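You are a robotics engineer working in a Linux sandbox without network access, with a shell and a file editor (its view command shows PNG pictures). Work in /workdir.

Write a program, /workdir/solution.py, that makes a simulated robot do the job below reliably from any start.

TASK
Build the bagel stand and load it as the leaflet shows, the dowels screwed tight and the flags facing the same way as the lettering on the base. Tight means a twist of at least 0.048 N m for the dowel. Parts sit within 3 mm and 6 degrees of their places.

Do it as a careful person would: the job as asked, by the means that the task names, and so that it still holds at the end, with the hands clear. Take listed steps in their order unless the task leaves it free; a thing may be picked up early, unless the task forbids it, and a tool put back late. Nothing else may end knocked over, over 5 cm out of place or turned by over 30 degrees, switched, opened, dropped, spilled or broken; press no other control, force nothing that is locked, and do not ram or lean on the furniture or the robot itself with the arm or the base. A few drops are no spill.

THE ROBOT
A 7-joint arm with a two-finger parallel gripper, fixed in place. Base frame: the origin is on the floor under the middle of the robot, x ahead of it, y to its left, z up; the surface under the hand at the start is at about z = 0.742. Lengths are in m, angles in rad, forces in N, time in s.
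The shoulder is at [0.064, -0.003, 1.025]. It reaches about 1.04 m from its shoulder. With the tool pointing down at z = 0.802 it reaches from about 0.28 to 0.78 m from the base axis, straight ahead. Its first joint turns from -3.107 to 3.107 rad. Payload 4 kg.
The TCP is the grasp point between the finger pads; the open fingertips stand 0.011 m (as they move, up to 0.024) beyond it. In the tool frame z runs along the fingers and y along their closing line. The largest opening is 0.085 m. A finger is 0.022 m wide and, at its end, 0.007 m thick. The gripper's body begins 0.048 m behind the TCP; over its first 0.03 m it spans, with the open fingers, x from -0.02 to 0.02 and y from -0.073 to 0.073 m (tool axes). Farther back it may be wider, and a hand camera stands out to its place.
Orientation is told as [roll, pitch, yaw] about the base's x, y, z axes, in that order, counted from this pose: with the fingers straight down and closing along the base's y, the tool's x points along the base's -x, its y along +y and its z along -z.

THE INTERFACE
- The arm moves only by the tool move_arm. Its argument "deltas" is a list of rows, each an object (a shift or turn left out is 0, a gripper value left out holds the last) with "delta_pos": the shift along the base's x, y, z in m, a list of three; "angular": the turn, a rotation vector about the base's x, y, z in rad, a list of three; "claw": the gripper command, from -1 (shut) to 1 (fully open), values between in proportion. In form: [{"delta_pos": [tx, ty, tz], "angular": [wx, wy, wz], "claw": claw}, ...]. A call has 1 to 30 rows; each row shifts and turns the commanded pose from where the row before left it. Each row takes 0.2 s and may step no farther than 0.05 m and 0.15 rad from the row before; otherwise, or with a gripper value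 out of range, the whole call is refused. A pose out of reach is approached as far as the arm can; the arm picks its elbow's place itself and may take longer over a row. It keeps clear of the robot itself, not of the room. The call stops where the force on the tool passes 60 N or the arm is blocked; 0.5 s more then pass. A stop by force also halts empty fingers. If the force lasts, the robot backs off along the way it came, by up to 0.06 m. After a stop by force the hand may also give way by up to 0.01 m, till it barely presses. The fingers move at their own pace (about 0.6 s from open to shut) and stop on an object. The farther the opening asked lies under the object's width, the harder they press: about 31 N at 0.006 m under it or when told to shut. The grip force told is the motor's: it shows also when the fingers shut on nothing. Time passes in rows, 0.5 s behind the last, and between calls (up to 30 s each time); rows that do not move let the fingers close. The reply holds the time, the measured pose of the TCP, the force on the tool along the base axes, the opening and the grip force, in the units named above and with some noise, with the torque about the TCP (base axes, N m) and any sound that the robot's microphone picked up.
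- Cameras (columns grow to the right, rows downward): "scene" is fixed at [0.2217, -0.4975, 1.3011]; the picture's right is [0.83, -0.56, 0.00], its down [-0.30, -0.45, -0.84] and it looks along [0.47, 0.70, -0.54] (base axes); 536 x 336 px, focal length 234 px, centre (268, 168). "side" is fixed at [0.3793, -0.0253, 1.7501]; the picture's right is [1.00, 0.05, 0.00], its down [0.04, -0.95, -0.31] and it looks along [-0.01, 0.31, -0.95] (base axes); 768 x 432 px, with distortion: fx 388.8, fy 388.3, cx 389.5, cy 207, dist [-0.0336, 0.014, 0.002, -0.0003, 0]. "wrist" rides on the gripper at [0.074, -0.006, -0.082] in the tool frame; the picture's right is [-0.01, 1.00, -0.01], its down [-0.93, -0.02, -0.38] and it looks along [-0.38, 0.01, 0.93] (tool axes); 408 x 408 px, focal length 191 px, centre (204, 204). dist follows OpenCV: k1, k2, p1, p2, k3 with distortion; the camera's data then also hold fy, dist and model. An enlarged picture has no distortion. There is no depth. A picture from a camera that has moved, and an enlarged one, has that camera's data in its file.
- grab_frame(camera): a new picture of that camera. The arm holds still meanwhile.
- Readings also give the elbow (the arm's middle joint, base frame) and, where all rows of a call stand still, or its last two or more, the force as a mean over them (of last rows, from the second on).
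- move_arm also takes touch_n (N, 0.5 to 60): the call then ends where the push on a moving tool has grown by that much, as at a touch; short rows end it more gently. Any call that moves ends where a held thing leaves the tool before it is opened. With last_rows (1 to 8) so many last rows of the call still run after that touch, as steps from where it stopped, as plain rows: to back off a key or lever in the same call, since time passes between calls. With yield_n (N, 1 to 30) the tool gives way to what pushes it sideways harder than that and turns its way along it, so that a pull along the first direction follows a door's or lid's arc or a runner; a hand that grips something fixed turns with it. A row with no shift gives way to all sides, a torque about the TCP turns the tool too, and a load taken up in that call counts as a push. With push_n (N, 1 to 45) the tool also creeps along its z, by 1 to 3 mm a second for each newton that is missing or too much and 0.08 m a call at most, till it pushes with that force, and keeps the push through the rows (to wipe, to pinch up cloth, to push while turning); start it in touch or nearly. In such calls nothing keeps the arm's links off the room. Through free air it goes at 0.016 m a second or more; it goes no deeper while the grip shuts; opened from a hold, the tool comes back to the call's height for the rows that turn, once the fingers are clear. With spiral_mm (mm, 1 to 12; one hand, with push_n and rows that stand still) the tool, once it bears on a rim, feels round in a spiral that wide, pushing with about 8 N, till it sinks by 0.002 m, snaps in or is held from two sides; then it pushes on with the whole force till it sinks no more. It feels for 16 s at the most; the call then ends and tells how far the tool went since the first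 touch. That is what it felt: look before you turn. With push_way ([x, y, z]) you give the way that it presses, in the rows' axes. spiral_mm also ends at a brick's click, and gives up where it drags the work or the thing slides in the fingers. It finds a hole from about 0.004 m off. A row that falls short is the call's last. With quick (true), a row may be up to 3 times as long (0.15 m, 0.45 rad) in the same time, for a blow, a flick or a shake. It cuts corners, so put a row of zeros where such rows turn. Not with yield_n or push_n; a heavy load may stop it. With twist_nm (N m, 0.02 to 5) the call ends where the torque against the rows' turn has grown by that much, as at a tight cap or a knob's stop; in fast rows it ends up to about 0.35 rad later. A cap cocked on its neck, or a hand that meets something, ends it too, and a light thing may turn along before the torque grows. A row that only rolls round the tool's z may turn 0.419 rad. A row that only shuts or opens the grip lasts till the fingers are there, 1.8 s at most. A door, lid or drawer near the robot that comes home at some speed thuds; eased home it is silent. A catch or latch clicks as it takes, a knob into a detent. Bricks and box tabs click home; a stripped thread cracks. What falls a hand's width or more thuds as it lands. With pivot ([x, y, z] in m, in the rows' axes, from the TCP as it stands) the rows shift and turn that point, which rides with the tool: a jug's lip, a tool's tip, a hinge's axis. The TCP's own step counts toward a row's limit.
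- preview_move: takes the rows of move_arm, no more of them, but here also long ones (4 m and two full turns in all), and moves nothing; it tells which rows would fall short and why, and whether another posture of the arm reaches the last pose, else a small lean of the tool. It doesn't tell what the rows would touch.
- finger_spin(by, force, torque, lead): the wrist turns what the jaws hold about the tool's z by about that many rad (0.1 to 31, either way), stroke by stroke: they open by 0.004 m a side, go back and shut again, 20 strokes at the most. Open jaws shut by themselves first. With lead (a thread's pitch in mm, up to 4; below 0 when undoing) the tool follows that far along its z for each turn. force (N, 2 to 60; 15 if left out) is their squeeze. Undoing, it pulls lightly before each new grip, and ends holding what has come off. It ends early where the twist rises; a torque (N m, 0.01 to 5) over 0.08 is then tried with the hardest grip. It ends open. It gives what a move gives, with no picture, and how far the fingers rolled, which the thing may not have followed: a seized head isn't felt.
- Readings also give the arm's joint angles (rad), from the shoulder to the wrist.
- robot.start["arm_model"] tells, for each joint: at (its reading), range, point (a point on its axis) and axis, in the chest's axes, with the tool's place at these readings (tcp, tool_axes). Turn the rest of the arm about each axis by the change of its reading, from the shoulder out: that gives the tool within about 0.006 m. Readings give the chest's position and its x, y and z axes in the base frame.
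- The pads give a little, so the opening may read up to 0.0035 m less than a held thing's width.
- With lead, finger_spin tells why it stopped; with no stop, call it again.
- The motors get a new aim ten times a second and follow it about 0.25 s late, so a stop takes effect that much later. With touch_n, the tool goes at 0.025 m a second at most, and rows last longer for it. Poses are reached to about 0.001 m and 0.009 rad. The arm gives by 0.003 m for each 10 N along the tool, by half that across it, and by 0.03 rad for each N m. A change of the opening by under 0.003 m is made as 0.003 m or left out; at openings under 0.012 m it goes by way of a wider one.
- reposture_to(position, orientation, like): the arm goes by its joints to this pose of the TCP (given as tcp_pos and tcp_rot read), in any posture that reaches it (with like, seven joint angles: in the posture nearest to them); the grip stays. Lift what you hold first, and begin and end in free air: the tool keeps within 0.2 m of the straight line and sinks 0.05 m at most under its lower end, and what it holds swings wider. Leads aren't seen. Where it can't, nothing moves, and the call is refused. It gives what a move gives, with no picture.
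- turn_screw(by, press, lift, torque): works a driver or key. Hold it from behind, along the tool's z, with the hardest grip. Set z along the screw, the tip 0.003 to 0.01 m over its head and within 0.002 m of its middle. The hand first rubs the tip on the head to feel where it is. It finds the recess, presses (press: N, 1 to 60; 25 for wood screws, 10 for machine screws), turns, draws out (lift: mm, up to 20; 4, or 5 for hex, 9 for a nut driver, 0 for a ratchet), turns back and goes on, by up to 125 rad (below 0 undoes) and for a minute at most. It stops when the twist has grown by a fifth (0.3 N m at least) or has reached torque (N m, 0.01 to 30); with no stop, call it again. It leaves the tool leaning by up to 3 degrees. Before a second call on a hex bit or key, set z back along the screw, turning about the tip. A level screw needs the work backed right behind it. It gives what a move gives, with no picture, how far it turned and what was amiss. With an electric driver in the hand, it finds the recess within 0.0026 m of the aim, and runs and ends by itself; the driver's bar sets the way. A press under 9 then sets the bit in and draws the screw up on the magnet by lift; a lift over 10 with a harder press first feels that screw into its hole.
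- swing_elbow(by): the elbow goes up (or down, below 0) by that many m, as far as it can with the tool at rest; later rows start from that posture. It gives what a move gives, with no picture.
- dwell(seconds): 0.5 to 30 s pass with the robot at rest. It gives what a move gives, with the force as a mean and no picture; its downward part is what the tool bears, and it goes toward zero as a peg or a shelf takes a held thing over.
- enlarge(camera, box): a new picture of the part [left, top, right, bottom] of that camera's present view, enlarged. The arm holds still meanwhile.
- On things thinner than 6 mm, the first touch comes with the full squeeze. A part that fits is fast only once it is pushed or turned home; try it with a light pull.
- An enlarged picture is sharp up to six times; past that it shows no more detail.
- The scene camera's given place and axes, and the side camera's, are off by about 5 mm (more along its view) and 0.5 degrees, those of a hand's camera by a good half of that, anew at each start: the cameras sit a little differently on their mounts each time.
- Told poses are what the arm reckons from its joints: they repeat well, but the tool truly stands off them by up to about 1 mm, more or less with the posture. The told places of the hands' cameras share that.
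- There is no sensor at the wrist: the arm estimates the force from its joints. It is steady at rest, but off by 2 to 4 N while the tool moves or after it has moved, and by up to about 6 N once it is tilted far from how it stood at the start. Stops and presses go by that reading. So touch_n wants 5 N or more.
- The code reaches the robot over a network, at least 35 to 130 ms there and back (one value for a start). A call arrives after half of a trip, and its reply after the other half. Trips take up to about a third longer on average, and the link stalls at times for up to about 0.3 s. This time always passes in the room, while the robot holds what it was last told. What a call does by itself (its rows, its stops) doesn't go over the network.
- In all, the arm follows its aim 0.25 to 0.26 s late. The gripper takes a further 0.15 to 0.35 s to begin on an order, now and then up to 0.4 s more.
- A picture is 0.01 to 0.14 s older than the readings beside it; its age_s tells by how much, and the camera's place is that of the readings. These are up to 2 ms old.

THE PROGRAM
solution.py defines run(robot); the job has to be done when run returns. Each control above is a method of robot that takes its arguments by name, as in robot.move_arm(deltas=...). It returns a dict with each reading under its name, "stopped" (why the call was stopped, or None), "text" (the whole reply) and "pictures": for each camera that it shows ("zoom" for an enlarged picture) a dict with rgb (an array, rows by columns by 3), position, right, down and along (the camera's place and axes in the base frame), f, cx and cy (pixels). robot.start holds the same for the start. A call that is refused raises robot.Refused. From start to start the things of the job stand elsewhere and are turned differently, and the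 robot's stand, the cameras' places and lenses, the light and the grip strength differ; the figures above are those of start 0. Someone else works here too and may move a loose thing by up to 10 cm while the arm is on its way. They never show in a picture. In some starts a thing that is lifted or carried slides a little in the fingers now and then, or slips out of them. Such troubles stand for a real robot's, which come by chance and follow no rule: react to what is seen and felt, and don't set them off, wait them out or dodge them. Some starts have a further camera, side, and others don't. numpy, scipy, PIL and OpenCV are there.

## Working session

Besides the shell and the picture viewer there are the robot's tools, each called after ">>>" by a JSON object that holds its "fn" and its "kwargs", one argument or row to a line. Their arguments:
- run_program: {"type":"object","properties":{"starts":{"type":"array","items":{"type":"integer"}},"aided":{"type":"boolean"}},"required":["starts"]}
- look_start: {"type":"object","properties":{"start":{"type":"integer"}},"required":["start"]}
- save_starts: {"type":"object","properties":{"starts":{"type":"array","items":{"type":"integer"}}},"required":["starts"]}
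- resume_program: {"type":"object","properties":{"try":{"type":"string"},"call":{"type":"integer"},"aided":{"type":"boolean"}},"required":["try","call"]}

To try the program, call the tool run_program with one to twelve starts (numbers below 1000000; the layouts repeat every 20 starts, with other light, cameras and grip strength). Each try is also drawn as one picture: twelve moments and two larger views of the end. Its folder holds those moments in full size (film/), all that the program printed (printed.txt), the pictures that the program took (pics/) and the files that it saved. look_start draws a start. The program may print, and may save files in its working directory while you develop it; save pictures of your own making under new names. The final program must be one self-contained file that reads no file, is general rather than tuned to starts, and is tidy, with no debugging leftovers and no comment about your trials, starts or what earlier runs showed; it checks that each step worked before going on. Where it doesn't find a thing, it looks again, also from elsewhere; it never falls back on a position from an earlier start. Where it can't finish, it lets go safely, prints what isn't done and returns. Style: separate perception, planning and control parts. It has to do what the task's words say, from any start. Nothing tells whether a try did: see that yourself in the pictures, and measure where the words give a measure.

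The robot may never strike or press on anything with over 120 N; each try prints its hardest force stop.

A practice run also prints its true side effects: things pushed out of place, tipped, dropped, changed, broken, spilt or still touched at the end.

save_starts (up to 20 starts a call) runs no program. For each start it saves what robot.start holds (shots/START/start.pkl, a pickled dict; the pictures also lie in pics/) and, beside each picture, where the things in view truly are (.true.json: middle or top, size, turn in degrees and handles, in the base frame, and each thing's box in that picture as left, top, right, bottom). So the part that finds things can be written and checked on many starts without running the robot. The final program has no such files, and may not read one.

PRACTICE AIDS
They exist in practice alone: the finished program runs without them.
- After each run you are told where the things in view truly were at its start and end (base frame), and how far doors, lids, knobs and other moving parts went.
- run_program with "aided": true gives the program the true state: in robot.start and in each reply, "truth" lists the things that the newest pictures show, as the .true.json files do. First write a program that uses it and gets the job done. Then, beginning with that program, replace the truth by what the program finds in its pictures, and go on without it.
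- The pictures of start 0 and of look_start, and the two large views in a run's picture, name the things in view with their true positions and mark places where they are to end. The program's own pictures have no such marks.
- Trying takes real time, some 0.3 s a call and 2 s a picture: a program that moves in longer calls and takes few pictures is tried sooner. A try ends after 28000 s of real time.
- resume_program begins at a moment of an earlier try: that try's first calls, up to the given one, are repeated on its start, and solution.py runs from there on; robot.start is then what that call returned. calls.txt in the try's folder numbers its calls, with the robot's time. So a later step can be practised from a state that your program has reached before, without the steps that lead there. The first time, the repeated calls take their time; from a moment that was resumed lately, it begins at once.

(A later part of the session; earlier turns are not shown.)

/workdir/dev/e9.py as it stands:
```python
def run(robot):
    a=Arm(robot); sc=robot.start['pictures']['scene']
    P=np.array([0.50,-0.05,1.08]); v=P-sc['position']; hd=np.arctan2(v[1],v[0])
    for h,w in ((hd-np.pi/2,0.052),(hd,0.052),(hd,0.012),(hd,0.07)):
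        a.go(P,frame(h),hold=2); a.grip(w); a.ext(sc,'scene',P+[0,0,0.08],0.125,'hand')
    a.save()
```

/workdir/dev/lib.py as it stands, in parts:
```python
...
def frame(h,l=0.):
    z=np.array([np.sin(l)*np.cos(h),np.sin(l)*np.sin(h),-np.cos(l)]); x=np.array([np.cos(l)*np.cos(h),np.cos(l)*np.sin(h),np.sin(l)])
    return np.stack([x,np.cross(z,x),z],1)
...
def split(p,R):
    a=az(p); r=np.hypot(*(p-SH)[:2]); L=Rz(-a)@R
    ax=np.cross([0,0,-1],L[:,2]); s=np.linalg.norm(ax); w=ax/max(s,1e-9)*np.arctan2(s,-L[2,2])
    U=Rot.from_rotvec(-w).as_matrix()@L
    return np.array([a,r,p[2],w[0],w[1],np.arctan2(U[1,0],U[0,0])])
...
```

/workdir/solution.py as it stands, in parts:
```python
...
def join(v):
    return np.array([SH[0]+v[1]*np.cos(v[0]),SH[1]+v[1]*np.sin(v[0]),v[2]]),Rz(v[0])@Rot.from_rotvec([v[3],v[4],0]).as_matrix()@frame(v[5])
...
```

View /workdir/v/a.png

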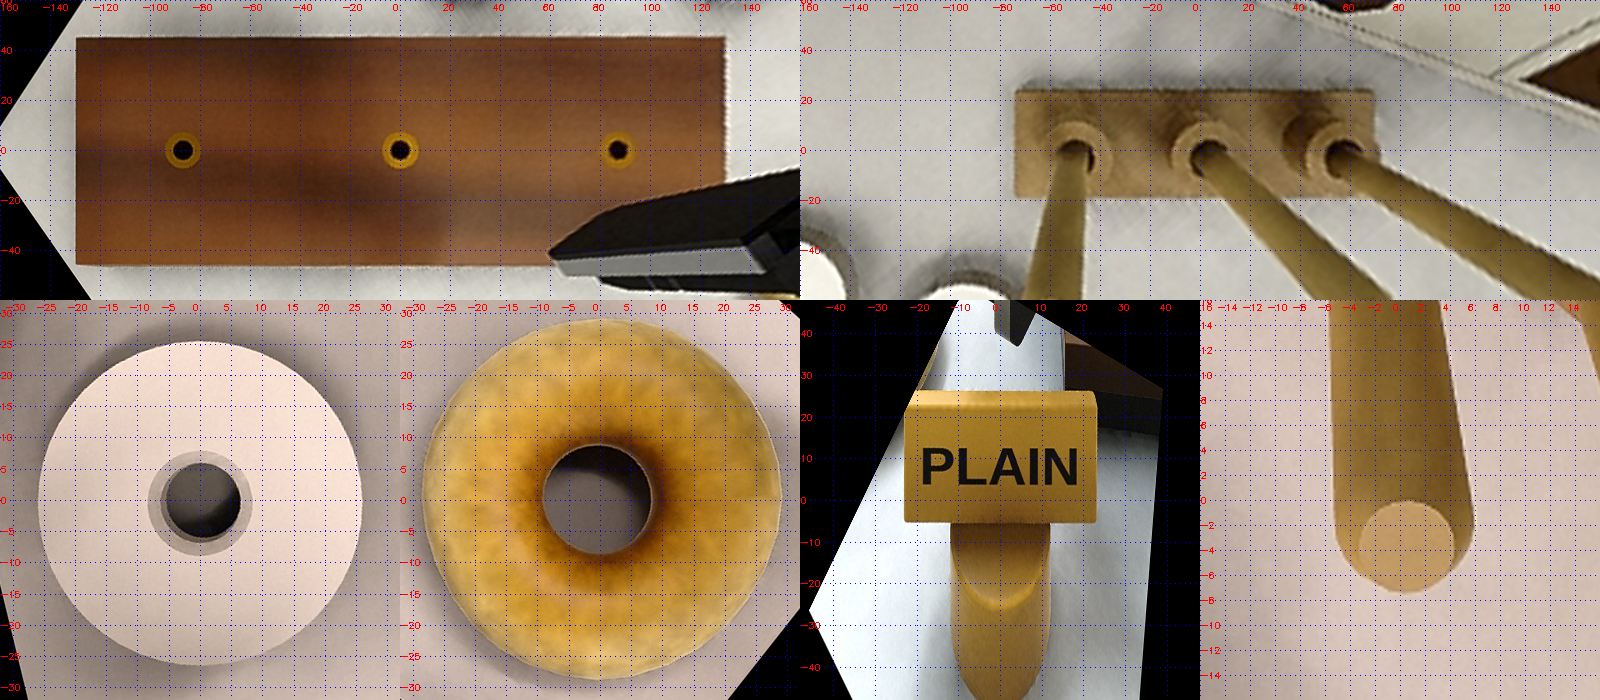

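```bash
cd /workdir; mkdir -p src; cat > src/1_geometry.py <<'E'
"""Build the bagel stand and load it as its leaflet shows.

The file has four parts: geometry (frames and the shapes of things), perception
(pictures to poses), planning (poses to grasps and paths) and control (the job).
Poses are 4 x 4 matrices in the base frame; units are m, rad and N.
"""
import itertools
from dataclasses import dataclass, field, replace
from functools import cached_property

import cv2
import numpy as np
from scipy.ndimage import maximum_filter
from scipy.optimize import least_squares
from scipy.spatial.transform import Rotation

# ======================================================================== geometry

UP = np.array([0.0, 0.0, 1.0])
inverse = np.linalg.inv
norm = np.linalg.norm


def unit(v):
    return v / np.maximum(norm(v, axis=-1, keepdims=True), 1e-12)


def wrap(angle, period=2 * np.pi):
    return (angle + period / 2) % period - period / 2


def toward(angle):
    """The level unit vector with this bearing."""
    return np.array([np.cos(angle), np.sin(angle), 0.0])


def bearing(v):
    return np.arctan2(v[1], v[0])


def angle_between(a, b):
    return np.arctan2(norm(np.cross(a, b)), a @ b)


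def turn(rotation_vector):
    return cv2.Rodrigues(np.asarray(rotation_vector, float))[0]


def turn_vector(axes):
    return Rotation.from_matrix(axes).as_rotvec()


def swing(a, b):
    """The shortest rotation vector that takes direction a to direction b."""
    return unit(np.cross(a, b)) * angle_between(a, b)


def pose_of(position=(0, 0, 0), axes=np.eye(3)):
    pose = np.eye(4)
    pose[:3, :3], pose[:3, 3] = axes, position
    return pose


def upright(position, yaw=0.0):
    return pose_of(position, turn(yaw * UP))


def shifted(pose, shift):
    return pose_of(pose[:3, 3] + shift, pose[:3, :3])


def apply(pose, points):
    return np.asarray(points, float) @ pose[:3, :3].T + pose[:3, 3]


def tilt_of(pose):
    return angle_between(pose[:3, 2], UP)


def level_distance(a, b):
    return norm(a[:2, 3] - b[:2, 3])


def circle(radius, z, count=32):
    angles = np.arange(count) * 2 * np.pi / count
    return np.column_stack([radius * np.cos(angles), radius * np.sin(angles), np.full(count, z)])


def lathe(*profile):
    """Points on a solid of revolution whose profile is given as (radius, z) pairs."""
    return np.vstack([circle(radius, z) for radius, z in profile])


def corners(*spans):
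    return np.array(list(itertools.product(*spans)), float)


@dataclass
class Solid:
    """A box with rounded upright edges; with the greatest rounding, a cylinder."""
    pose: np.ndarray
    half: np.ndarray
    rounding: float = 0.0

    def distance(self, points):
        """Signed distance of points from the surface."""
        local = np.abs((points - self.pose[:3, 3]) @ self.pose[:3, :3]) - self.half
        across = self._corner(local[..., 0] + self.rounding, local[..., 1] + self.rounding)
        return self._corner(across - self.rounding, local[..., 2])

    @staticmethod
    def _corner(a, b):
        return np.hypot(np.maximum(a, 0), np.maximum(b, 0)) + np.minimum(np.maximum(a, b), 0)


def block(length, width, bottom, top):
    return Solid(pose_of((bottom + top) / 2 * UP), np.array([length, width, top - bottom]) / 2)


def cylinder(radius, bottom, top):
    return replace(block(2 * radius, 2 * radius, bottom, top), rounding=radius)


# ---- The kit, at its nominal size. Each part's z runs up its axis as it sits in the stand.

PITCH = 0.09
BASE_LENGTH, BASE_WIDTH, BASE_HEIGHT, INSERT_RADIUS = 0.27, 0.095, 0.029, 0.004
DOWEL_RADIUS, POST_HEIGHT, STUD_RADIUS, STUD_LENGTH = 0.006, 0.135, 0.003, 0.012
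THREAD_LEAD_MM, THREAD_TRAVEL = 1.0, 0.004
RACK_FLOOR, RACK_HEIGHT, RACK_WIDTH = 0.006, 0.032, 0.046
COLLAR_RADIUS, COLLAR_HEIGHT, COLLAR_BORE, COLLAR_CHAMFER = 0.027, 0.016, 0.0066, 0.002
BAGEL_RADIUS, BAGEL_HEIGHT, BAGEL_BORE = 0.030, 0.023, 0.009
SOCKET_RADIUS, SOCKET_HEIGHT, SOCKET_DEPTH = 0.013, 0.022, 0.018
PLATE_WIDTH, PLATE_HEIGHT, PLATE_THICKNESS = 0.05, 0.03, 0.004


@dataclass
class Shape:
    """A thing's form: convex pieces and sharp rims to see it by, solids to keep clear of."""
    pieces: list
    solids: list
    rims: list = field(default_factory=list)
    bore: float = 0.0

    def scaled(self, k):
        solids = [Solid(pose_of(s.pose[:3, 3] * k), s.half * k, s.rounding * k)
                  for s in self.solids]
        return Shape([p * k for p in self.pieces], solids, [r * k for r in self.rims],
                     self.bore * k)

    @cached_property
    def points(self):
        return np.vstack(self.pieces)

    @property
    def bottom(self):
        return self.points[:, 2].min()

    @property
    def height(self):
        return np.ptp(self.points[:, 2])

    def solids_at(self, pose):
        return [replace(solid, pose=pose @ solid.pose) for solid in self.solids]

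    def resting(self, axes, level):
        """The pose, over the origin, in which it rests on that level with these axes."""
        return pose_of((level - (self.points @ axes[2]).min()) * UP, axes)


def base_shape():
    """Origin: the middle hole. The lettering is on the side toward -y."""
    x, y = np.array([-0.5, 0.5]) * BASE_LENGTH, np.array([-0.5, 0.5]) * BASE_WIDTH
    return Shape([corners(x, y, (-BASE_HEIGHT, 0))],
                 [block(BASE_LENGTH, BASE_WIDTH, -BASE_HEIGHT, 0)], [corners(x, y, (0,))])


def dowel_shape():
    """Origin: the middle of its top."""
    shaft = lathe((DOWEL_RADIUS, -POST_HEIGHT), (DOWEL_RADIUS, -0.005), (0.004, 0))
    foot = -POST_HEIGHT - STUD_LENGTH
    stud = lathe((STUD_RADIUS, -POST_HEIGHT), (STUD_RADIUS, foot + 0.001), (0.002, foot))
    return Shape([shaft, stud], [cylinder(DOWEL_RADIUS, -POST_HEIGHT, 0)])


def collar_shape():
    """Origin: its middle."""
    top = COLLAR_HEIGHT / 2
    rims = [circle(COLLAR_RADIUS, top), circle(COLLAR_BORE + COLLAR_CHAMFER, top),
            circle(COLLAR_BORE, top - COLLAR_CHAMFER)]
    return Shape([lathe((COLLAR_RADIUS, -top), (COLLAR_RADIUS, top))],
                 [cylinder(COLLAR_RADIUS, -top, top)], rims, COLLAR_BORE)


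def bagel_shape():
    """Origin: its middle."""
    top, tube = BAGEL_HEIGHT / 2, (BAGEL_RADIUS - BAGEL_BORE) / 2
    section = circle(1, 0, 20)[:, [0, 2, 1]] * [tube, 0, top] + [BAGEL_BORE + tube, 0, 0]
    sections = [section @ turn(a * UP).T for a in np.linspace(0, 2 * np.pi, 25)]
    return Shape([np.vstack(pair) for pair in zip(sections, sections[1:])],
                 [cylinder(BAGEL_RADIUS - 0.001, -top, top)], bore=BAGEL_BORE)


def flag_shape():
    """Origin: where the plate meets the socket. The plate runs along x."""
    x, y = np.array([-0.5, 0.5]) * PLATE_WIDTH, np.array([-0.5, 0.5]) * PLATE_THICKNESS
    socket = lathe((SOCKET_RADIUS, -SOCKET_HEIGHT), (SOCKET_RADIUS, 0))
    return Shape([socket, corners(x, y, (0, PLATE_HEIGHT))],
                 [cylinder(SOCKET_RADIUS, -SOCKET_HEIGHT, 0),
                  block(PLATE_WIDTH, PLATE_THICKNESS, 0, PLATE_HEIGHT)])


def kit_shapes(scale):
    makers = dict(base=base_shape, dowel=dowel_shape, collar=collar_shape, bagel=bagel_shape,
                  flag=flag_shape)
    return {kind: make().scaled(scale) for kind, make in makers.items()}


@dataclass(eq=False)
class Thing:
    kind: str
    colour: str
    shape: Shape
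    pose: np.ndarray
    match: float = 0.0

    @property
    def position(self):
        return self.pose[:3, 3]

    @property
    def points(self):
        return apply(self.pose, self.shape.points)

    @property
    def solids(self):
        return self.shape.solids_at(self.pose)

    def at(self, pose):
        return replace(self, pose=pose)


# ---- The hand, in the tool frame. The camera stands out toward +x.

MAX_OPENING, PAD_HALF_WIDTH, PAD_LENGTH = 0.085, 0.011, 0.0375


def hand_axes(heading, lean=0.0):
    """Tool axes with the camera's side toward heading and the fingers leaning out that way."""
    x = np.cos(lean) * toward(heading) + np.sin(lean) * UP
    z = np.sin(lean) * toward(heading) - np.cos(lean) * UP
    return np.column_stack([x, toward(heading - np.pi / 2), z])


def finger_reach(opening):
    """How far the fingertips stand beyond the TCP; they swing forward as they shut."""
    return np.interp(opening, [0.0, 0.02, 0.035, 0.052, 0.07, MAX_OPENING],
                     [0.024, 0.0238, 0.0227, 0.0203, 0.0161, 0.011])


def finger_pieces(opening):
    """Convex pieces of both fingers with their links, each as the corners of a sheared box."""
    tip, inner, pad = finger_reach(opening), opening / 2, (-PAD_HALF_WIDTH, PAD_HALF_WIDTH)
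    root = tip - PAD_LENGTH

    def link(x, near, near_z, far, far_z):
        return np.array([(a, y[k], z) for a in (-x, x) for k in (0, 1)
                         for y, z in ((far, far_z), (near, near_z))])

    finger = [corners(pad, (inner, inner + 0.007), (root, tip)),
              corners(pad, (inner + 0.007, inner + 0.014), (root, tip - 0.004)),
              link(0.015, (inner, inner + 0.016), root, (inner, inner + 0.033), root - 0.01),
              link(0.019, (inner, inner + 0.033), root - 0.01, (0.01, 0.066 + inner / 6), -0.085)]
    return finger + [piece * [1, -1, 1] for piece in finger]


PALM = corners((-0.02, 0.02), (-0.03, 0.03), (-0.1, -0.048))
E
cat > src/2_perception.py <<'E'


# ====================================================================== perception

# Colour classes: least and most hue (degrees), least saturation, least and most value.
COLOURS = dict(wood=(0, 52, 0.30, 0.05, 0.80), beech=(18, 56, 0.22, 0.15, 9),
               golden=(24, 58, 0.25, 0.25, 9), brown=(-25, 32, 0.22, 0.04, 0.62),
               lime=(56, 102, 0.28, 0.15, 9), yellow=(26, 60, 0.40, 0.22, 9),
               red=(-35, 19, 0.42, 0.16, 9), green=(96, 170, 0.34, 0.08, 0.80))
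KIT_COLOURS = dict(dowel=("beech",), collar=("white",), bagel=("golden", "brown", "lime"),
                   flag=("yellow", "red", "green"))
MAP_CELL = 0.002
GOOD_MATCH = 0.55


def told_pose(picture):
    axes = np.column_stack([picture[name] for name in ("right", "down", "along")])
    return pose_of(picture["position"], turn(turn_vector(axes)))


def hull_of(pixels):
    """Indices of the pixels on their convex hull, in order."""
    return cv2.convexHull(pixels.astype(np.float32), returnPoints=False)[:, 0]


def paint_hulls(size, clouds):
    mask = np.zeros(size, np.uint8)
    for pixels in clouds:
        polygon = np.clip(pixels[hull_of(pixels)], -3e4, 3e4)
        cv2.fillConvexPoly(mask, np.round(polygon).astype(np.int32), 1)
    return mask


def sample(image, pixels):
    """Values of an image at fractional pixels; zero outside of it."""
    grid = pixels.reshape(len(pixels), -1, 2).astype(np.float32)
    values = cv2.remap(image, grid, None, cv2.INTER_LINEAR)
    return values.reshape(pixels.shape[:-1] + image.shape[2:])


def paper_colour(rgb):
    """The colour cast of a picture, from its palest pixels that are not burnt out."""
    pixels = rgb.reshape(-1, 3).astype(np.float32)
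    pixels = pixels[pixels.max(1) <= max(248, np.percentile(pixels.max(1), 10))]
    pale = np.median(pixels[pixels.min(1) >= np.percentile(pixels.min(1), 75)], axis=0) + 1
    return pale / pale.mean()


class View:
    """A picture of the hand's camera, with its true pose and the region that the hand hides."""

    def __init__(self, picture, mount_error, cast, hand_pieces):
        self.picture, self.cast = picture, cast
        self.pose = told_pose(picture) @ mount_error
        self.eye, self.f = self.pose[:3, 3], picture["f"]
        self.centre = np.array([picture["cx"], picture["cy"]]) - 0.5
        hand = paint_hulls(picture["rgb"].shape[:2], [self.project(p) for p in hand_pieces])
        margin = 2 * int(0.006 * self.f) + 3
        self.free = 1 - cv2.dilate(hand, np.ones((margin, margin))).astype(np.float32)
        self.free[[0, -1]] = self.free[:, [0, -1]] = 0
        self._masks = {}

    @cached_property
    def rgb(self):
        balanced = self.picture["rgb"] / (255 * self.cast)
        return cv2.GaussianBlur(balanced.astype(np.float32), (0, 0), 0.7)

    @cached_property
    def hsv(self):
        """Hue from -90 to 270 degrees, saturation, and value against the picture's white."""
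        hue, saturation, value = cv2.split(cv2.cvtColor(self.rgb, cv2.COLOR_RGB2HSV))
        white = max(np.percentile(self.rgb.min(axis=2), 90), 0.6)
        return (hue + 90) % 360 - 90, saturation, value / np.float32(white)

    def mask(self, colour):
        if colour not in self._masks:
            hue, saturation, value = self.hsv
            if colour == "white":
                found = (saturation < 0.2) & (value > 0.4)
            else:
                first, last, strong, dark, light = COLOURS[colour]
                found = ((hue > first) & (hue < last) & (saturation > strong)
                         & (value > dark) & (value < light))
            self._masks[colour] = found.astype(np.float32)
        return self._masks[colour]

    def project(self, points):
        local = (points - self.eye) @ self.pose[:3, :3]
        return self.centre + self.f * local[..., :2] / np.maximum(local[..., 2:], 0.004)

    def rays(self, pixels):
        flat = (np.asarray(pixels, float) - self.centre) / self.f
        return unit(flat @ self.pose[:3, :2].T + self.pose[:3, 2])

    def on_level(self, pixels, z):
        rays = self.rays(pixels)
        return self.eye + rays * (z - self.eye[2]) / rays[..., 2:]

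    def sees(self, points):
        return sample(self.free, self.project(points)) > 0.99

    def pixel_size(self, point):
        return max((point - self.eye) @ self.pose[:3, 2], 0.02) / self.f


# ---- Fitting a shape's outline to the edges in pictures.

def outline(thing, view, count=110):
    """Points along the outline that the view shows of a thing, with their outward normals."""
    pieces = [apply(thing.pose, piece) for piece in thing.shape.pieces]
    from_above = apply(inverse(thing.pose), view.eye)[2] > thing.shape.points[:, 2].max()
    rims = [apply(thing.pose, rim) for rim in thing.shape.rims if from_above]
    pixels = view.project(thing.points)
    origin, zoom = pixels.min(axis=0), 400 / max(np.ptp(pixels, axis=0).max(), 1)

    def drawn(points):
        return (view.project(points) - origin) * zoom + 10

    def border(cloud):
        flat = drawn(cloud)
        order = hull_of(flat)
        order = np.append(order, order[0])
        loop = cloud[order]
        run = np.append(0, np.cumsum(norm(np.diff(flat[order], axis=0), axis=1)))
        steps = max(int(run[-1] * count / 1200), 4)
        place = np.interp((np.arange(steps) + 0.5) * run[-1] / steps, run, np.arange(len(run)))
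        a, b = loop[place.astype(int)], loop[np.minimum(place.astype(int) + 1, len(loop) - 1)]
        points = a + (b - a) * (place % 1)[:, None]
        normals = unit(np.cross(a - view.eye, b - a))
        return points, normals * np.sign(np.sum(normals * (points - cloud.mean(0)), 1))[:, None]

    points, normals = map(np.vstack, zip(*map(border, pieces)))
    body = paint_hulls((420, 420), [drawn(piece) for piece in pieces])
    outward = unit(drawn(points + 0.001 * normals) - drawn(points))
    bare = sample(body, drawn(points) + 2 * outward) == 0
    points, normals = map(np.vstack, zip((points[bare], normals[bare]), *map(border, rims)))
    seen = view.sees(points + 0.001 * normals) & view.sees(points - 0.001 * normals)
    return points[seen], normals[seen], seen.mean()


def edges_across(view, points, normals, reach, keep=4):
    """For each point, the offsets along its normal and the weights of the strongest edges."""
    step = max(0.6 * view.pixel_size(points.mean(axis=0)), reach / 30)
    offsets = step * np.arange(-int(reach / step) - 4, int(reach / step) + 5)
    lines = points[:, None] + offsets[:, None] * normals[:, None]
    along = unit(np.cross(normals, points - view.eye))[:, None] * max(step, 0.0004)
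    colours = sum(sample(view.rgb, view.project(lines + k * along)) for k in (-1, 0, 1)) / 3
    visible = view.sees(lines)
    change = norm(colours[:, 2:] - colours[:, :-2], axis=2) * visible[:, 2:] * visible[:, :-2]
    before, middle, after = change[:, :-2], change[:, 1:-1], change[:, 2:]
    peaks = middle * ((middle > before) & (middle >= after))
    between = 0.5 * (after - before) / np.maximum(2 * middle - before - after, 1e-6)
    best = np.argsort(-peaks, axis=1)[:, :keep]
    strength = np.take_along_axis(peaks, best, 1)
    places = np.take_along_axis(offsets[2:-2] + step * np.clip(between, -1, 1), best, 1)
    grain = np.clip(3.5 * np.percentile(middle[middle > 0], 25) if middle.any() else 0, 0.02, 0.06)
    clear = strength ** 3 / (strength ** 3 + grain ** 3)
    return places, clear * (0.6 + 0.4 * strength / np.maximum(strength[:, :1], 1e-6))


def slack(shift=0.0, rise=0.0, tilt=0.0, yaw=0.0):
    """How far a guessed pose may be off: spreads of its shift and turn in the base's axes."""
    return np.diag([shift, shift, rise, tilt, tilt, yaw])


def edge_evidence(thing, views, spread, share):
    """Outline points' sensitivities to a change of pose, their edges and their precision."""
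    found = []
    for view in views:
        points, normals, seen = outline(thing, view)
        if seen < 0.15:
            continue
        gains = np.hstack([normals, np.cross(points - thing.position, normals)]) @ spread
        precision = max(0.0003, 0.6 * view.pixel_size(thing.position))
        reach = 3 * precision + 2.5 * share * np.percentile(norm(gains, axis=1), 90)
        found.append((gains, *edges_across(view, points, normals, reach),
                      np.full(len(points), precision)))
    return [np.concatenate(column) for column in zip(*found)]


def snap_to_edges(evidence, moved, share, tries):
    """The change of pose, in units of its spread, that lays the outline on most edges."""
    gains, places, weights, precision = evidence
    change = np.random.default_rng(0).normal(size=(tries, gains.shape[1])) * share
    change[0] = 0
    blur = 0.5 * share * np.median(norm(gains, axis=1))
    trust = min(1.0, 60 / len(gains))
    for fade in (1, 0.7, 0.5, 0.3, 0.2, 0.1, 0, 0, 0):
        width = np.hypot(precision, fade * blur)
        misses = places - (change @ gains.T)[..., None]
        pull = weights * np.exp(-0.5 * (misses / width[:, None]) ** 2)
        total = pull.sum(axis=2)
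        aim = (pull * places).sum(axis=2) / np.maximum(total, 1e-9)
        weighted = (trust * total / (total + 0.2) / width ** 2)[:, None] * gains.T
        change = np.linalg.solve(weighted @ gains + np.eye(gains.shape[1]),
                                 weighted @ aim[..., None] - moved[:, None])[..., 0]
    merit = pull.max(axis=2).mean(axis=1) - 0.004 * np.sum((moved + change) ** 2, axis=1)
    return change[np.argmax(merit)]


def match_of(thing, views):
    """0 to 1: how much of a thing's outline lies on edges and has its colour just inside."""
    on_edge, coloured, seen_in_all = [], [], 0
    for view in views:
        points, normals, seen = outline(thing, view)
        if seen < 0.15:
            continue
        seen_in_all += seen
        pixel = view.pixel_size(thing.position)
        near = max(0.0008, pixel)
        places, weights = edges_across(view, points, normals, 3 * near, keep=2)
        on_edge.append((weights * (np.abs(places) < near)).max(axis=1))
        inside = view.project(points - max(0.0015, 1.3 * pixel) * normals)
        coloured.append(sample(view.mask(thing.colour), inside))
    if not on_edge:
        return 0.0
    colour = min(1.0, np.concatenate(coloured).mean() / 0.7)
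    return float(np.concatenate(on_edge).mean() * colour * min(1.0, seen_in_all / 0.3))


def fit(guess, views, spread):
    """The thing moved from its guessed pose to where the views show it, with its match."""
    thing, moved = guess, np.zeros(spread.shape[1])
    for share, tries in ((1.0, 40), (0.35, 12), (0.1, 1)):
        evidence = edge_evidence(thing, views, spread, share)
        if not evidence:
            return replace(guess, match=0.0)
        change = snap_to_edges(evidence, moved, share, tries)
        moved, step = moved + change, spread @ change
        thing = thing.at(pose_of(thing.position + step[:3], turn(step[3:]) @ thing.pose[:3, :3]))
    return replace(thing, match=match_of(thing, views))


# ---- Finding things without a guess.

class TableMap:
    """Several views laid over one another on level planes round a point of the table."""

    def __init__(self, views, middle, radius, cell=MAP_CELL):
        self.views, self.cell = views, cell
        self.corner, self.size = middle[:2] - radius, int(2 * radius / cell)
        self._layers = {}

    def lay_out(self, view, image, z):
        plane = np.array([[self.cell, 0, self.corner[0]], [0, self.cell, self.corner[1]],
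                          [0, 0, z]]) - np.outer(view.eye, UP)
        lens = np.array([[view.f, 0, view.centre[0]], [0, view.f, view.centre[1]], UP])
        return cv2.warpPerspective(image, lens @ view.pose[:3, :3].T @ plane, (self.size,) * 2,
                                   flags=cv2.INTER_LINEAR | cv2.WARP_INVERSE_MAP)

    def blend(self, images, z):
        """The mean and the least of what the views show at each cell of a level."""
        seen = np.array([self.lay_out(view, view.free, z) > 0.99 for view in self.views])
        values = np.array([self.lay_out(*pair, z) for pair in zip(self.views, images)])
        mean = (values * seen).sum(axis=0) / np.maximum(seen.sum(axis=0), 1)
        return mean.astype(np.float32), np.where(seen, values, np.float32(1)).min(axis=0)

    def layer(self, colour, z):
        key = colour, round(z, 3)
        if key not in self._layers:
            self._layers[key] = self.blend([view.mask(colour) for view in self.views], z)
        return self._layers[key]

    def stencil(self, thing, z):
        """Which cells round the origin a thing fills at a level, and which lie just outside."""
        half = int((norm(thing.points[:, :2], axis=1).max() + 0.014) / self.cell)
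        x, y = np.meshgrid(*[np.arange(-half, half + 1) * self.cell] * 2)
        cells = np.dstack([x, y, np.full_like(x, z)])
        gap = np.min([solid.distance(cells) for solid in thing.solids], axis=0)
        bore = np.hypot(x, y) - thing.shape.bore if thing.shape.bore else np.ones_like(x)
        areas = [(gap < 0.0003) & (bore > 0.002), (gap > 0.005) & (gap < 0.012), bore < -0.0025]
        return [(area / area.sum()).astype(np.float32) for area in areas if area.any()]

    def likeness(self, thing, z):
        """For each cell, how well the thing's section at a level fits when it stands there."""
        inside, *outside = self.stencil(thing, z)
        mean, least = self.layer(thing.colour, z)
        filled = cv2.filter2D(mean, -1, inside)
        if thing.colour == "white":
            light = self.blend([view.hsv[2] for view in self.views], z)[0]
            face, hole = cv2.filter2D(light, -1, inside), cv2.filter2D(light, -1, outside[1])
            uneven = np.sqrt(np.abs(cv2.filter2D(light ** 2, -1, inside) - face ** 2))
            return filled * np.tanh(4 * (face - hole - 2 * uneven)) * (face > 0.75)
        return filled - np.mean([cv2.filter2D(least, -1, area) for area in outside], axis=0)

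    def candidates(self, thing, levels, yaws, most, least=0.35):
        """The likeliest places for a thing that is given as it would rest over the origin."""
        turned = [thing.at(upright((0, 0, 0), yaw) @ thing.pose) for yaw in yaws]
        scores = np.array([np.mean([self.likeness(t, z) for z in levels], axis=0) for t in turned])
        best = scores.max(axis=0)
        peaks = np.argwhere((best == maximum_filter(best, int(0.04 / self.cell))) & (best > least))
        found = []
        for row, column in sorted(peaks, key=lambda cell: -best[tuple(cell)]):
            guess = turned[np.argmax(scores[:, row, column])]
            shift = np.append(self.corner + self.cell * np.array([column, row]), 0)
            guess = replace(guess, pose=shifted(guess.pose, shift), match=best[row, column])
            if all(level_distance(guess.pose, other.pose) > 0.02 for other in found):
                found.append(guess)
            if len(found) == most:
                break
        return found


def half_turn(steps):
    return np.arange(steps) * np.pi / steps


def base_candidates(views, middle, table, shape):
    """Where the base may be, the likeliest first; which end is which stays open."""
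    base = Thing("base", "wood", shape, shape.resting(np.eye(3), table))
    chart = TableMap(views, middle, 0.6, 2 * MAP_CELL)
    guesses = chart.candidates(base, [base.position[2] - 0.002], half_turn(36), 3, 0.55)
    return guesses


def find_insert(view, guess, reach):
    """The pixel at the middle of the base's dark hole nearest to the guess, or None."""
    grey = view.rgb[..., :2].mean(axis=2)
    dark = (grey < 0.5 * np.median(grey[view.mask("wood") > 0] if view.mask("wood").any() else 0))
    holes = []
    for contour in cv2.findContours(dark.astype(np.uint8), cv2.RETR_LIST, cv2.CHAIN_APPROX_NONE)[0]:
        if len(contour) < 12:
            continue
        rim = (1000 * (view.on_level(contour[:, 0], guess[2]) - guess))[:, :2].astype(np.float32)
        middle, sizes, _ = cv2.fitEllipse(rim)
        radii = np.array(sizes) / 2000 / INSERT_RADIUS
        smooth = abs(cv2.contourArea(rim) - np.pi * np.prod(sizes) / 4) < 0.05 * np.prod(sizes)
        if smooth and 0.6 < radii.min() and radii.max() < min(1.3, 1.2 * radii.min()):
            holes.append(np.append(middle, 0) / 1000)
    nearest = min(holes, key=norm, default=None)
    return None if nearest is None or norm(nearest) > reach else view.project(guess + nearest)


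def hole_places(base_pose, scale):
    return apply(base_pose, np.outer([-1, 0, 1], [PITCH * scale, 0, 0]))


def calibrate(sightings, base_pose):
    """The base's pose, the kit's scale and the camera's mount error that explain the sightings.

    A sighting is (view, number of the hole, its pixel). The worst miss is returned as well.
    """
    first = np.concatenate([base_pose[:3, 3], [bearing(base_pose[:3, 0]), 1], np.zeros(6)])
    doubt = np.array([0.02, 0.02, 0.01, 0.2, 0.05] + [0.003] * 3 + [0.006] * 3)

    def unpack(x):
        return upright(x[:3], x[3]), x[4], pose_of(x[5:8], turn(x[8:]))

    def misses(x):
        pose, scale, mount_error = unpack(x)
        holes, errors = hole_places(pose, scale), []
        for view, number, pixel in sightings:
            local = apply(inverse(told_pose(view.picture) @ mount_error), holes[number])
            errors.extend(local[:2] - local[2] * (pixel - view.centre) / view.f)
        return np.array(errors)

    best = least_squares(lambda x: np.append(misses(x) / 0.0002, (x - first) / doubt), first,
                         x_scale=doubt, loss="soft_l1", f_scale=2).x
    return *unpack(best), np.abs(misses(best)).max()


def side_face(base, side):
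    """A grid of points on the middle of the base's long side toward +y (1) or -y (-1)."""
    length, width, height = 2 * base.shape.solids[0].half
    x, z = np.meshgrid(np.linspace(-0.2, 0.2, 200) * length, np.linspace(-0.2, -0.8, 24) * height)
    return apply(base.pose, np.dstack([x, np.full_like(x, side * width / 2), z]))


def lettering_score(view, face):
    """How strongly light and dark strokes alternate all along a side of the base."""
    grey = sample(view.rgb, view.project(face)).min(axis=2)
    strokes = np.abs(cv2.blur(grey, (3, 5)) - cv2.blur(grey, (17, 5)))
    return float(np.median(strokes.mean(axis=0).reshape(10, -1).mean(axis=1)))


def standing_searches(kind, shape, level):
    """How to look for an undisturbed part: its pose over the origin, section levels, turns."""
    rest = shape.resting(np.eye(3), level)
    if kind == "dowel":
        rest = shifted(rest, RACK_FLOOR * UP)
        return rest, rest[2, 3] - np.array([0.005, 0.03, 0.055, 0.08]), [0]
    if kind == "flag":
        return rest, level + np.array([0.2, 0.55, 0.9]) * shape.height, half_turn(12)
    return rest, [level + (0.9 if kind == "collar" else 0.55) * shape.height], [0]


RESTING_SLACK = dict(dowel=slack(0.004, 0.001, tilt=0.04), collar=slack(0.003, 0.0005),
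                     bagel=slack(0.003, 0.0005), flag=slack(0.003, 0.0005, yaw=0.2))


def best_views(views, thing, count=3):
    """The views that show most of a thing, the sharper ones first."""
    def merit(view):
        return view.sees(thing.points[::7]).mean() - 50 * view.pixel_size(thing.position)
    return sorted(views, key=merit, reverse=True)[:count]


def find_standing(chart, shapes, level):
    """All parts that stand on a level the right way up."""
    found = []
    for kind, colours in KIT_COLOURS.items():
        rest, levels, yaws = standing_searches(kind, shapes[kind], level)
        for colour in colours:
            part = Thing(kind, colour, shapes[kind], rest)
            for guess in chart.candidates(part, levels, yaws, 5 if kind == "flag" else 8):
                found.append(fit(guess, best_views(chart.views, guess), RESTING_SLACK[kind]))
    return found
E
```

```text
(no output)
```

```bash
cd /workdir; cat > src/3_planning.py <<'E'


# ======================================================================== planning

LEAST_GAP, EASY_GAP, TRAVEL_GAP = 0.0012, 0.015, 0.02
MOST_ROLL = 2.3


class Reach:
    """What the arm can reach with its elbow up, and paths that swing round its first joint."""

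    def __init__(self, start):
        model = start["arm_model"]
        joints = np.array(model["point"])
        chest = pose_of(start["chest position"], np.array(start["chest axes"]).T)
        self.shoulder = apply(chest, np.append(joints[0, :2], joints[1, 2]))
        self.upper_arm, self.forearm = norm(joints[3] - joints[1]), norm(joints[5] - joints[3])
        self.hand_length = norm(np.array(model["tcp"]) - joints[5])

    def azimuth(self, point):
        return bearing(point - self.shoulder)

    def spot(self, azimuth, radius, z):
        return np.append((self.shoulder + radius * toward(azimuth))[:2], z)

    def to_polar(self, pose):
        """Azimuth, radius, height, the two parts of the lean, and the roll about the tool."""
        azimuth = self.azimuth(pose[:3, 3])
        axes = turn(-azimuth * UP) @ pose[:3, :3]
        lean = swing(-UP, axes[:, 2])
        radius = norm((pose[:3, 3] - self.shoulder)[:2])
        return np.array([azimuth, radius, pose[2, 3], *lean[:2], bearing(turn(-lean) @ axes[:, 0])])

    def from_polar(self, polar):
        axes = turn(polar[0] * UP) @ turn([*polar[3:5], 0]) @ hand_axes(polar[5])
        return pose_of(self.spot(*polar[:3]), axes)

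    def arc(self, start, goal, step, turn_step):
        """Poses from just after the start to the goal, at most those steps apart."""
        a, b = self.to_polar(start), self.to_polar(goal)
        change = b - a
        way = norm([change[0] * max(a[1], b[1]), change[1], change[2]])
        turning = abs(change[0]) + norm(change[3:])
        count = int(np.ceil(max(way / step, turning / turn_step, 1)))
        return [self.from_polar(a + change * (k + 1) / count) for k in range(count)]

    def wrist_and_elbow(self, pose):
        wrist = pose[:3, 3] - self.hand_length * pose[:3, 2]
        line = wrist - self.shoulder
        span = min(norm(line), self.upper_arm + self.forearm)
        along = (span ** 2 + self.upper_arm ** 2 - self.forearm ** 2) / (2 * span)
        rise = np.sqrt(max(self.upper_arm ** 2 - along ** 2, 0))
        upward = np.cross(unit(line), toward(bearing(line) + np.pi / 2))
        return wrist, self.shoulder + along * unit(line) + rise * upward

    def strain(self, pose):
        """0 for an easy pose, about 1 near a joint's end, infinite for one out of reach."""
        wrist, elbow = self.wrist_and_elbow(pose)
        stretch = norm(wrist - self.shoulder) / (self.upper_arm + self.forearm)
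        outward = (wrist - self.shoulder) @ toward(self.azimuth(pose[:3, 3]))
        forearm = unit(wrist - elbow) @ pose[:3, :3]
        bend, roll = np.arccos(forearm[2]), self.to_polar(pose)[5]
        last_joint = roll + wrap(bearing(forearm) - roll, np.pi) * min(1.0, bend / 0.5)
        roll = max(abs(roll), abs(last_joint))
        if not 0.38 < stretch < 0.988 or outward < 0.17 or bend > 1.9 or roll > MOST_ROLL:
            return np.inf
        return ((roll / MOST_ROLL) ** 4 + max(0, stretch - 0.95) / 0.05
                + max(0, 0.45 - stretch) / 0.1)


def lattice(box, spacing=0.008):
    """Points all over the surface of a sheared box that is given by its eight corners."""
    cube = box.reshape(2, 2, 2, 3)
    counts = [int(norm(np.diff(cube, axis=k), axis=-1).max() / spacing) + 2 for k in range(3)]
    shares = corners(*[np.linspace(0, 1, count) for count in counts])
    shares = shares[np.any(shares % 1 == 0, axis=1)]
    weights = [np.column_stack([1 - share, share]) for share in shares.T]
    return np.einsum("na,nb,nc,abcd->nd", *weights, cube)


class Planner:
    """Weighs poses and paths of the hand against the arm's reach and the things around."""

    def __init__(self, reach, mount):
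        self.reach, self.mount = reach, mount
        camera = apply(mount, corners((-0.016, 0.016), (-0.016, 0.016), (-0.034, 0.002)))
        boxes = [PALM, camera, corners((-0.055, -0.032), (-0.018, 0.018), (-0.12, -0.079)),
                 corners((0.035, 0.07), (-0.006, 0.006), (-0.13, -0.108)),
                 corners((0.035, 0.08), (-0.047, 0.047), (-0.17, -0.14))]
        shell = np.vstack([*map(lattice, boxes), lathe((0.028, -0.1), (0.0375, -0.103))])
        wrist = np.outer(np.linspace(-0.135, -reach.hand_length, 10), UP)
        self._body = np.vstack([np.column_stack([shell, np.full(len(shell), 0.004)]),
                                np.column_stack([wrist, np.linspace(0.044, 0.062, 10)])])
        self._hands = {}

    def _hand(self, opening):
        """The hand as balls: rows of x, y, z and radius."""
        key = round(opening, 3)
        if key not in self._hands:
            fingers = np.vstack([lattice(piece) for piece in finger_pieces(key)])
            margin = np.interp(finger_reach(key) - fingers[:, 2], [0.02, 0.05], [0, 0.003])
            self._hands[key] = np.vstack([np.column_stack([fingers, margin]), self._body])
        return self._hands[key]

    def gaps(self, pose, opening, solids, load=None):
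        """The distance from the arm, the hand and its load to each solid, up to 0.05 m."""
        balls = self._hand(opening)
        wrist, elbow = self.reach.wrist_and_elbow(pose)
        carried = np.empty((0, 3)) if load is None else load.points[::3]
        points = np.vstack([apply(pose, balls[:, :3]), np.linspace(wrist, elbow, 8),
                            apply(pose, carried)])
        radii = np.concatenate([balls[:, 3], np.full(8, 0.06), np.zeros(len(carried))])
        gaps = np.full(len(solids), 0.05)
        for k, solid in enumerate(solids):
            near = norm(points - solid.pose[:3, 3], axis=1) - radii < norm(solid.half) + 0.05
            if near.any():
                gaps[k] = min(0.05, np.min(solid.distance(points[near]) - radii[near]))
        return gaps

    def cost(self, poses, opening, solids):
        """How awkward and how tight these poses are; infinite where one is impossible."""
        strain = max(self.reach.strain(pose) for pose in poses)
        gaps = np.full(len(solids), EASY_GAP)
        for pose in poses:
            if strain == np.inf or np.any(gaps < LEAST_GAP):
                break
            gaps = np.minimum(gaps, self.gaps(pose, opening, solids))
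        return np.inf if np.any(gaps < LEAST_GAP) else strain + np.sum((1 - gaps / EASY_GAP) ** 2)

    def raised(self, pose, z):
        """The pose lifted to a height, and drawn in or out as far as the arm needs for that."""
        lifted = shifted(pose, max(z - pose[2, 3], 0) * UP)
        outward = toward(self.reach.azimuth(pose[:3, 3]))
        shifts = sorted(np.arange(-0.25, 0.1, 0.01), key=abs)
        options = (shifted(lifted, shift * outward) for shift in shifts)
        return next((option for option in options if self.reach.strain(option) < np.inf), lifted)

    def route(self, start, goal, opening, solids, load=None):
        """Waypoints to the goal: directly where that is clear, else over what is in the way."""
        ends = [self.gaps(pose, opening, solids, load) for pose in (start, goal)]
        wanted = np.minimum(np.minimum(*ends) - 0.002, TRAVEL_GAP)
        heights = min(start[2, 3], goal[2, 3]) + np.arange(0.03, 0.34, 0.03)
        routes = [[goal]] + [[self.raised(start, z), self.raised(goal, z), goal] for z in heights]
        shortfalls = []
        for waypoints in routes:
            poses = [pose for leg in zip([start] + waypoints, waypoints)
                     for pose in self.reach.arc(*leg, 0.02, 0.2)]
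            shortfalls.append(max(np.max(wanted - self.gaps(pose, opening, solids, load), initial=0)
                                  for pose in poses))
            if shortfalls[-1] <= 0:
                break
        return routes[int(np.argmin(shortfalls))]

    def camera_at(self, eye, heading, pitch):
        """The tool's pose that has the camera at eye, looking down and by pitch toward heading."""
        axes = hand_axes(heading, pitch + np.arcsin(-self.mount[0, 2]))
        return pose_of(eye - axes @ self.mount[:3, 3], axes)

    def viewpoint(self, target, eyes, solids):
        """An easy pose from which the camera sees the target past the fingers, or None.

        The eyes are places for the camera, the better ones first.
        """
        for eye in eyes:
            options = []
            for roll, pitch in itertools.product(np.linspace(-2.1, 2.1, 15),
                                                 np.linspace(-0.6, 0.6, 7)):
                pose = self.camera_at(eye, self.reach.azimuth(eye) + roll, pitch)
                x, y, z = apply(inverse(pose @ self.mount), target)
                if abs(x) < 0.6 * z and -0.7 * z < y < 0.0:
                    cost = self.cost([pose], MAX_OPENING, solids)
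                    options.append((cost + (x * x + y * y) / z ** 2 + 0.1 * abs(roll), pose))
            cost, pose = min(options, key=lambda option: option[0], default=(np.inf, None))
            if cost < np.inf:
                return pose
        return None
E
cat > src/4_control.py <<'E'


# ========================================================================= control

DOWN_AXES = np.diag([-1.0, 1.0, -1.0])
TABLE_GUESS = 0.742


class Setback(Exception):
    """A step went wrong in a way that another attempt may mend."""


class Arm:
    """Moves the arm and the gripper, and keeps their latest readings."""

    def __init__(self, robot, reach):
        self.robot, self.reach, self.state = robot, reach, robot.start

    @property
    def pose(self):
        axes = Rotation.from_euler("xyz", self.state["tcp_rot"]).as_matrix() @ DOWN_AXES
        return pose_of(self.state["tcp_pos"], axes)

    @property
    def opening(self):
        return self.state["opening"]

    @property
    def squeeze(self):
        return self.state["finger_force"]

    @property
    def force(self):
        return np.array(self.state.get("mean force", self.state["force"]))

    def is_at(self, goal, distance, angle):
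        error = inverse(goal) @ self.pose
        return norm(error[:3, 3]) < distance and norm(turn_vector(error[:3, :3])) < angle

    def _follow(self, poses, **options):
        """Run through closely spaced poses. Tells whether nothing stopped the arm."""
        rows = [dict(delta_pos=(b - a)[:3, 3].tolist(),
                     angular=turn_vector(b[:3, :3] @ a[:3, :3].T).tolist())
                for a, b in zip([self.pose] + poses, poses + poses[-1:])]
        for first in range(0, len(rows), 30):
            self.state = self.robot.move_arm(deltas=rows[first:first + 30], **options)
            if self.state["stopped"]:
                return False
        return True

    def travel(self, waypoints):
        legs = zip([self.pose] + waypoints, waypoints)
        return self._follow([pose for leg in legs for pose in self.reach.arc(*leg, 0.035, 0.13)])

    def slide(self, goal, step=0.02, **options):
        """Go along a straight line."""
        start = self.pose
        shift, twist = (goal - start)[:3, 3], turn_vector(goal[:3, :3] @ start[:3, :3].T)
        count = int(np.ceil(max(norm(shift) / step, norm(twist) / 0.1, 1)))
        return self._follow([pose_of(start[:3, 3] + t * shift, turn(t * twist) @ start[:3, :3])
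                             for t in np.arange(1, count + 1) / count], **options)

    def settle(self, goal):
        """Take out what is left of the error after a move through free air."""
        for _ in range(2):
            if not self.is_at(goal, 0.0005, 0.005):
                self.slide(goal)

    def set_opening(self, width):
        claw = float(np.clip(2 * width / MAX_OPENING - 1, -1, 1))
        self.state = self.robot.move_arm(deltas=[dict(claw=claw)])
        if self.state["stopped"] or abs(self.opening - width) > 0.0004:
            self.state = self.robot.move_arm(deltas=[dict(claw=claw)] * 2)

    def raise_elbow(self):
        """Bring the elbow back up where it has sunk."""
        sunk = self.reach.wrist_and_elbow(self.pose)[1][2] - self.state["elbow"][2]
        if sunk > 0.03:
            self.state = self.robot.swing_elbow(by=float(sunk - 0.003))


class Camera:
    """Takes enlarged pictures with the hand's camera and returns them as views."""

    def __init__(self, robot, arm):
        self.robot, self.arm = robot, arm
        picture = robot.grab_frame(camera="wrist")["pictures"]["wrist"]
        self.mount = inverse(arm.pose) @ told_pose(picture)
        self.f, self.size = picture["f"], min(picture["rgb"].shape[:2])
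        self.centre = np.array([picture["cx"], picture["cy"]])
        self.mount_error, self.cast = np.eye(4), None

    def _enlarge(self, left, top, side):
        box = [int(left), int(top), int(left) + int(side), int(top) + int(side)]
        picture = self.robot.enlarge(camera="wrist", box=box)["pictures"]["zoom"]
        hand = [apply(self.arm.pose, piece) for piece in finger_pieces(self.arm.opening) + [PALM]]
        cast = paper_colour(picture["rgb"]) if self.cast is None else self.cast
        return View(picture, self.mount_error, cast, hand)

    def wide(self):
        """Two views that cover what the camera sees beyond the fingers."""
        side = int(0.6 * self.size)
        return [self._enlarge(left, 0, side) for left in (0, self.size - side)]

    def close_up(self, points, margin):
        """A view that just holds these points and a margin round them."""
        local = apply(inverse(self.arm.pose @ self.mount @ self.mount_error), points).reshape(-1, 3)
        depth = np.maximum(local[:, 2:], 0.02)
        low, high = [np.clip(self.centre + self.f * pick((local[:, :2] + side) / depth, axis=0),
                             0, self.size) for pick, side in ((np.min, -margin), (np.max, margin))]
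        side = np.clip(np.max(high - low), self.size / 6, 0.9 * self.size)
        return self._enlarge(*np.clip((low + high - side) / 2, 0, self.size - side), side)
E
cat > dev/harness.py <<'E'


# ---- dev harness
import pickle, time
LOG=[]; TAG=['']
_enl=Camera._enlarge
def _enlarge(self,*a):
    v=_enl(self,*a)
    import inspect
    st=[f.function for f in inspect.stack(0)[2:5]]
    LOG.append(dict(v.picture,tag=TAG[0] or '<'.join(st[:2]),H=self.arm.pose,opening=self.arm.opening,me=self.mount_error,cast=v.cast,truth=self.arm.state.get('truth'),clock=self.arm.state['clock']))
    v.index=len(LOG)-1
    return v
Camera._enlarge=_enlarge
EXTRA={}
def save():
    pickle.dump(LOG,open('d.pkl','wb')); pickle.dump(EXTRA,open('x.pkl','wb'))
E
cat > dev/c1.py <<'E'
def run(robot):
    try: run2(robot)
    finally: save()
def run2(robot):
    reach=Reach(robot.start); arm=Arm(robot,reach); cam=Camera(robot,arm); pl=Planner(reach,cam.mount)
    table=TABLE_GUESS; shapes=kit_shapes(1.0); a0=reach.azimuth(arm.pose[:3,3]); S=None
    def sight(pose,scale,r):
        out=[]
        for k,h in enumerate(hole_places(pose,scale)):
            v=cam.close_up(h,r+0.008); px=find_insert(v,h,r)
            if px is not None: out.append((v,k,px))
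        return out
    for off in (0,0.7,-0.7):
        arm.travel([pl.camera_at(reach.spot(a0+off,0.55,table+0.46),a0+off,-0.25)]); TAG[0]='search'
        V=cam.wide(); TAG[0]='hole'
        for g in base_candidates(V,V[0].eye,table,shapes['base']):
            s=sight(g.pose,1,0.025); print('cand',off,g.position.round(3),round(g.match,2),len(s),end='; ')
            if len(s)==3: S=s; break
        if S: break
    pose,scale,me,miss=calibrate(S,g.pose); A=reach.azimuth(pose[:3,3])
    for roll,lean,h in ((2.0,0,0.17),(0,0.5,0.2),(-2.0,0,0.17)):
        arm.travel([pose_of(pose[:3,3]+h*UP-0.08*lean*toward(A),hand_axes(A+roll,lean))])
        S+=sight(pose,scale,0.018); pose,scale,me,miss=calibrate(S,g.pose); cam.mount_error=me
    table=pose[2,3]-BASE_HEIGHT*scale
    print('\nbase',pose[:3,3].round(4),'scale %.3f miss %.2f n %d table %.4f'%(scale,miss*1000,len(S),table),me[:3,3].round(4))
    EXTRA.update(pose=pose,scale=scale,me=me,table=table,start={k:v for k,v in robot.start.items() if k!='pictures'},mount=cam.mount)
    shapes=kit_shapes(scale); base=Thing('base','wood',shapes['base'],pose)
    TAG[0]='survey'
    arm.travel([shifted(arm.pose,0.12*UP)])
    for off,r,h,pitch in ((0,0.55,0.46,-0.25),(-0.6,0.55,0.46,-0.25),(-0.3,0.68,0.42,0.1),(0.3,0.68,0.42,0.1),(0.6,0.55,0.46,-0.25)):
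        P=pl.camera_at(reach.spot(A+off,r,table+h),A+off,pitch); arm.travel([P]); cam.wide()
        if not arm.is_at(P,0.003,0.02): print('short',off,reach.strain(P))
    TAG[0]='letter'
    for side in (1,-1):
        F=side_face(base,side); t=F.mean((0,1)); n=side*pose[:3,1]
        P=pl.viewpoint(t,[t+d*n+0.38*UP for d in (0.2,0.16,0.12,0.09)],[])
        if P is None: print('noview',side); continue
        arm.travel([P]); v=cam.close_up(F[::23,::199],0.01); print('side',side,'near' if n@toward(A)<0 else 'far',round((v.eye-t)@n,2),round(lettering_score(v,F),4),arm.is_at(P,0.003,0.02),end='; ')
E
cat src/[1-4]_*.py dev/harness.py dev/c1.py > solution.py
```

```text
(no output)
```

>>> {"fn": "run_program", "kwargs": {
  "starts": [19],
  "aided": true
}}

```text
start 19: the program ran to its end; ended at 43 s after 39 calls; force stops 0; side effects: none; picture: runs/017_start19/film.png
truly, at the start (base frame, m): collar middle [0.274, 0.373, 0.74], turned 70.0 degrees; plain mini bagel middle [0.494, 0.033, 0.743], turned -2.0 degrees; plain mini bagel middle [0.197, 0.545, 0.743], turned -143.0 degrees; plain mini bagel middle [0.452, 0.147, 0.743], turned -59.0 degrees; plain flag middle [0.583, 0.415, 0.758], turned 58.0 degrees; collar middle [0.098, 0.459, 0.74], turned 88.0 degrees; cocoa mini bagel middle [0.336, 0.209, 0.743], turned -51.0 degrees; cocoa mini bagel middle [0.195, 0.448, 0.743], turned -6.0 degrees; green tea flag middle [0.575, 0.307, 0.758], turned -147.0 degrees; collar middle [0.553, 0.133, 0.74], turned 1.0 degrees; green tea mini bagel middle [0.521, 0.446, 0.743], turned -155.0 degrees; green tea mini bagel middle [0.547, 0.25, 0.743], turned -111.0 degrees; green tea mini bagel middle [0.117, 0.639, 0.743], turned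 53.0 degrees; cocoa flag middle [0.658, 0.267, 0.758], turned -37.0 degrees; dowel middle [0.228, 0.678, 0.81], turned -117.0 degrees; dowel middle [0.271, 0.656, 0.81], turned -117.0 degrees
truly, at the end (base frame, m): collar middle [0.274, 0.373, 0.74], turned 70.0 degrees; plain mini bagel middle [0.494, 0.033, 0.743], turned -2.0 degrees; plain mini bagel middle [0.197, 0.545, 0.743], turned -143.0 degrees; plain mini bagel middle [0.452, 0.147, 0.743], turned -59.0 degrees; plain flag middle [0.583, 0.415, 0.758], turned 58.0 degrees; collar middle [0.098, 0.459, 0.74], turned 88.0 degrees; cocoa mini bagel middle [0.336, 0.209, 0.743], turned -51.0 degrees; cocoa mini bagel middle [0.195, 0.448, 0.743], turned -6.0 degrees; green tea flag middle [0.575, 0.307, 0.758], turned -147.0 degrees; collar middle [0.553, 0.133, 0.74], turned 1.0 degrees; green tea mini bagel middle [0.521, 0.446, 0.743], turned -155.0 degrees; green tea mini bagel middle [0.547, 0.25, 0.743], turned -111.0 degrees; green tea mini bagel middle [0.117, 0.639, 0.743], turned 53.0 degrees; cocoa flag middle [0.658, 0.267, 0.758], turned -37.0 degrees; dowel middle [0.228, 0.678, 0.81], turned -117.0 degrees; dowel middle [0.271, 0.656, 0.81], turned -117.0 degrees
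cand 0 [0.409 0.427 0.771] 0.93 3; 
base [0.401  0.4398 0.7621] scale 0.977 miss 0.10 n 12 table 0.7338 [0.0002 0.0019 0.0028]
side 1 near 0.2 0.0292 True; side -1 far 0.16 0.0014 True;
```

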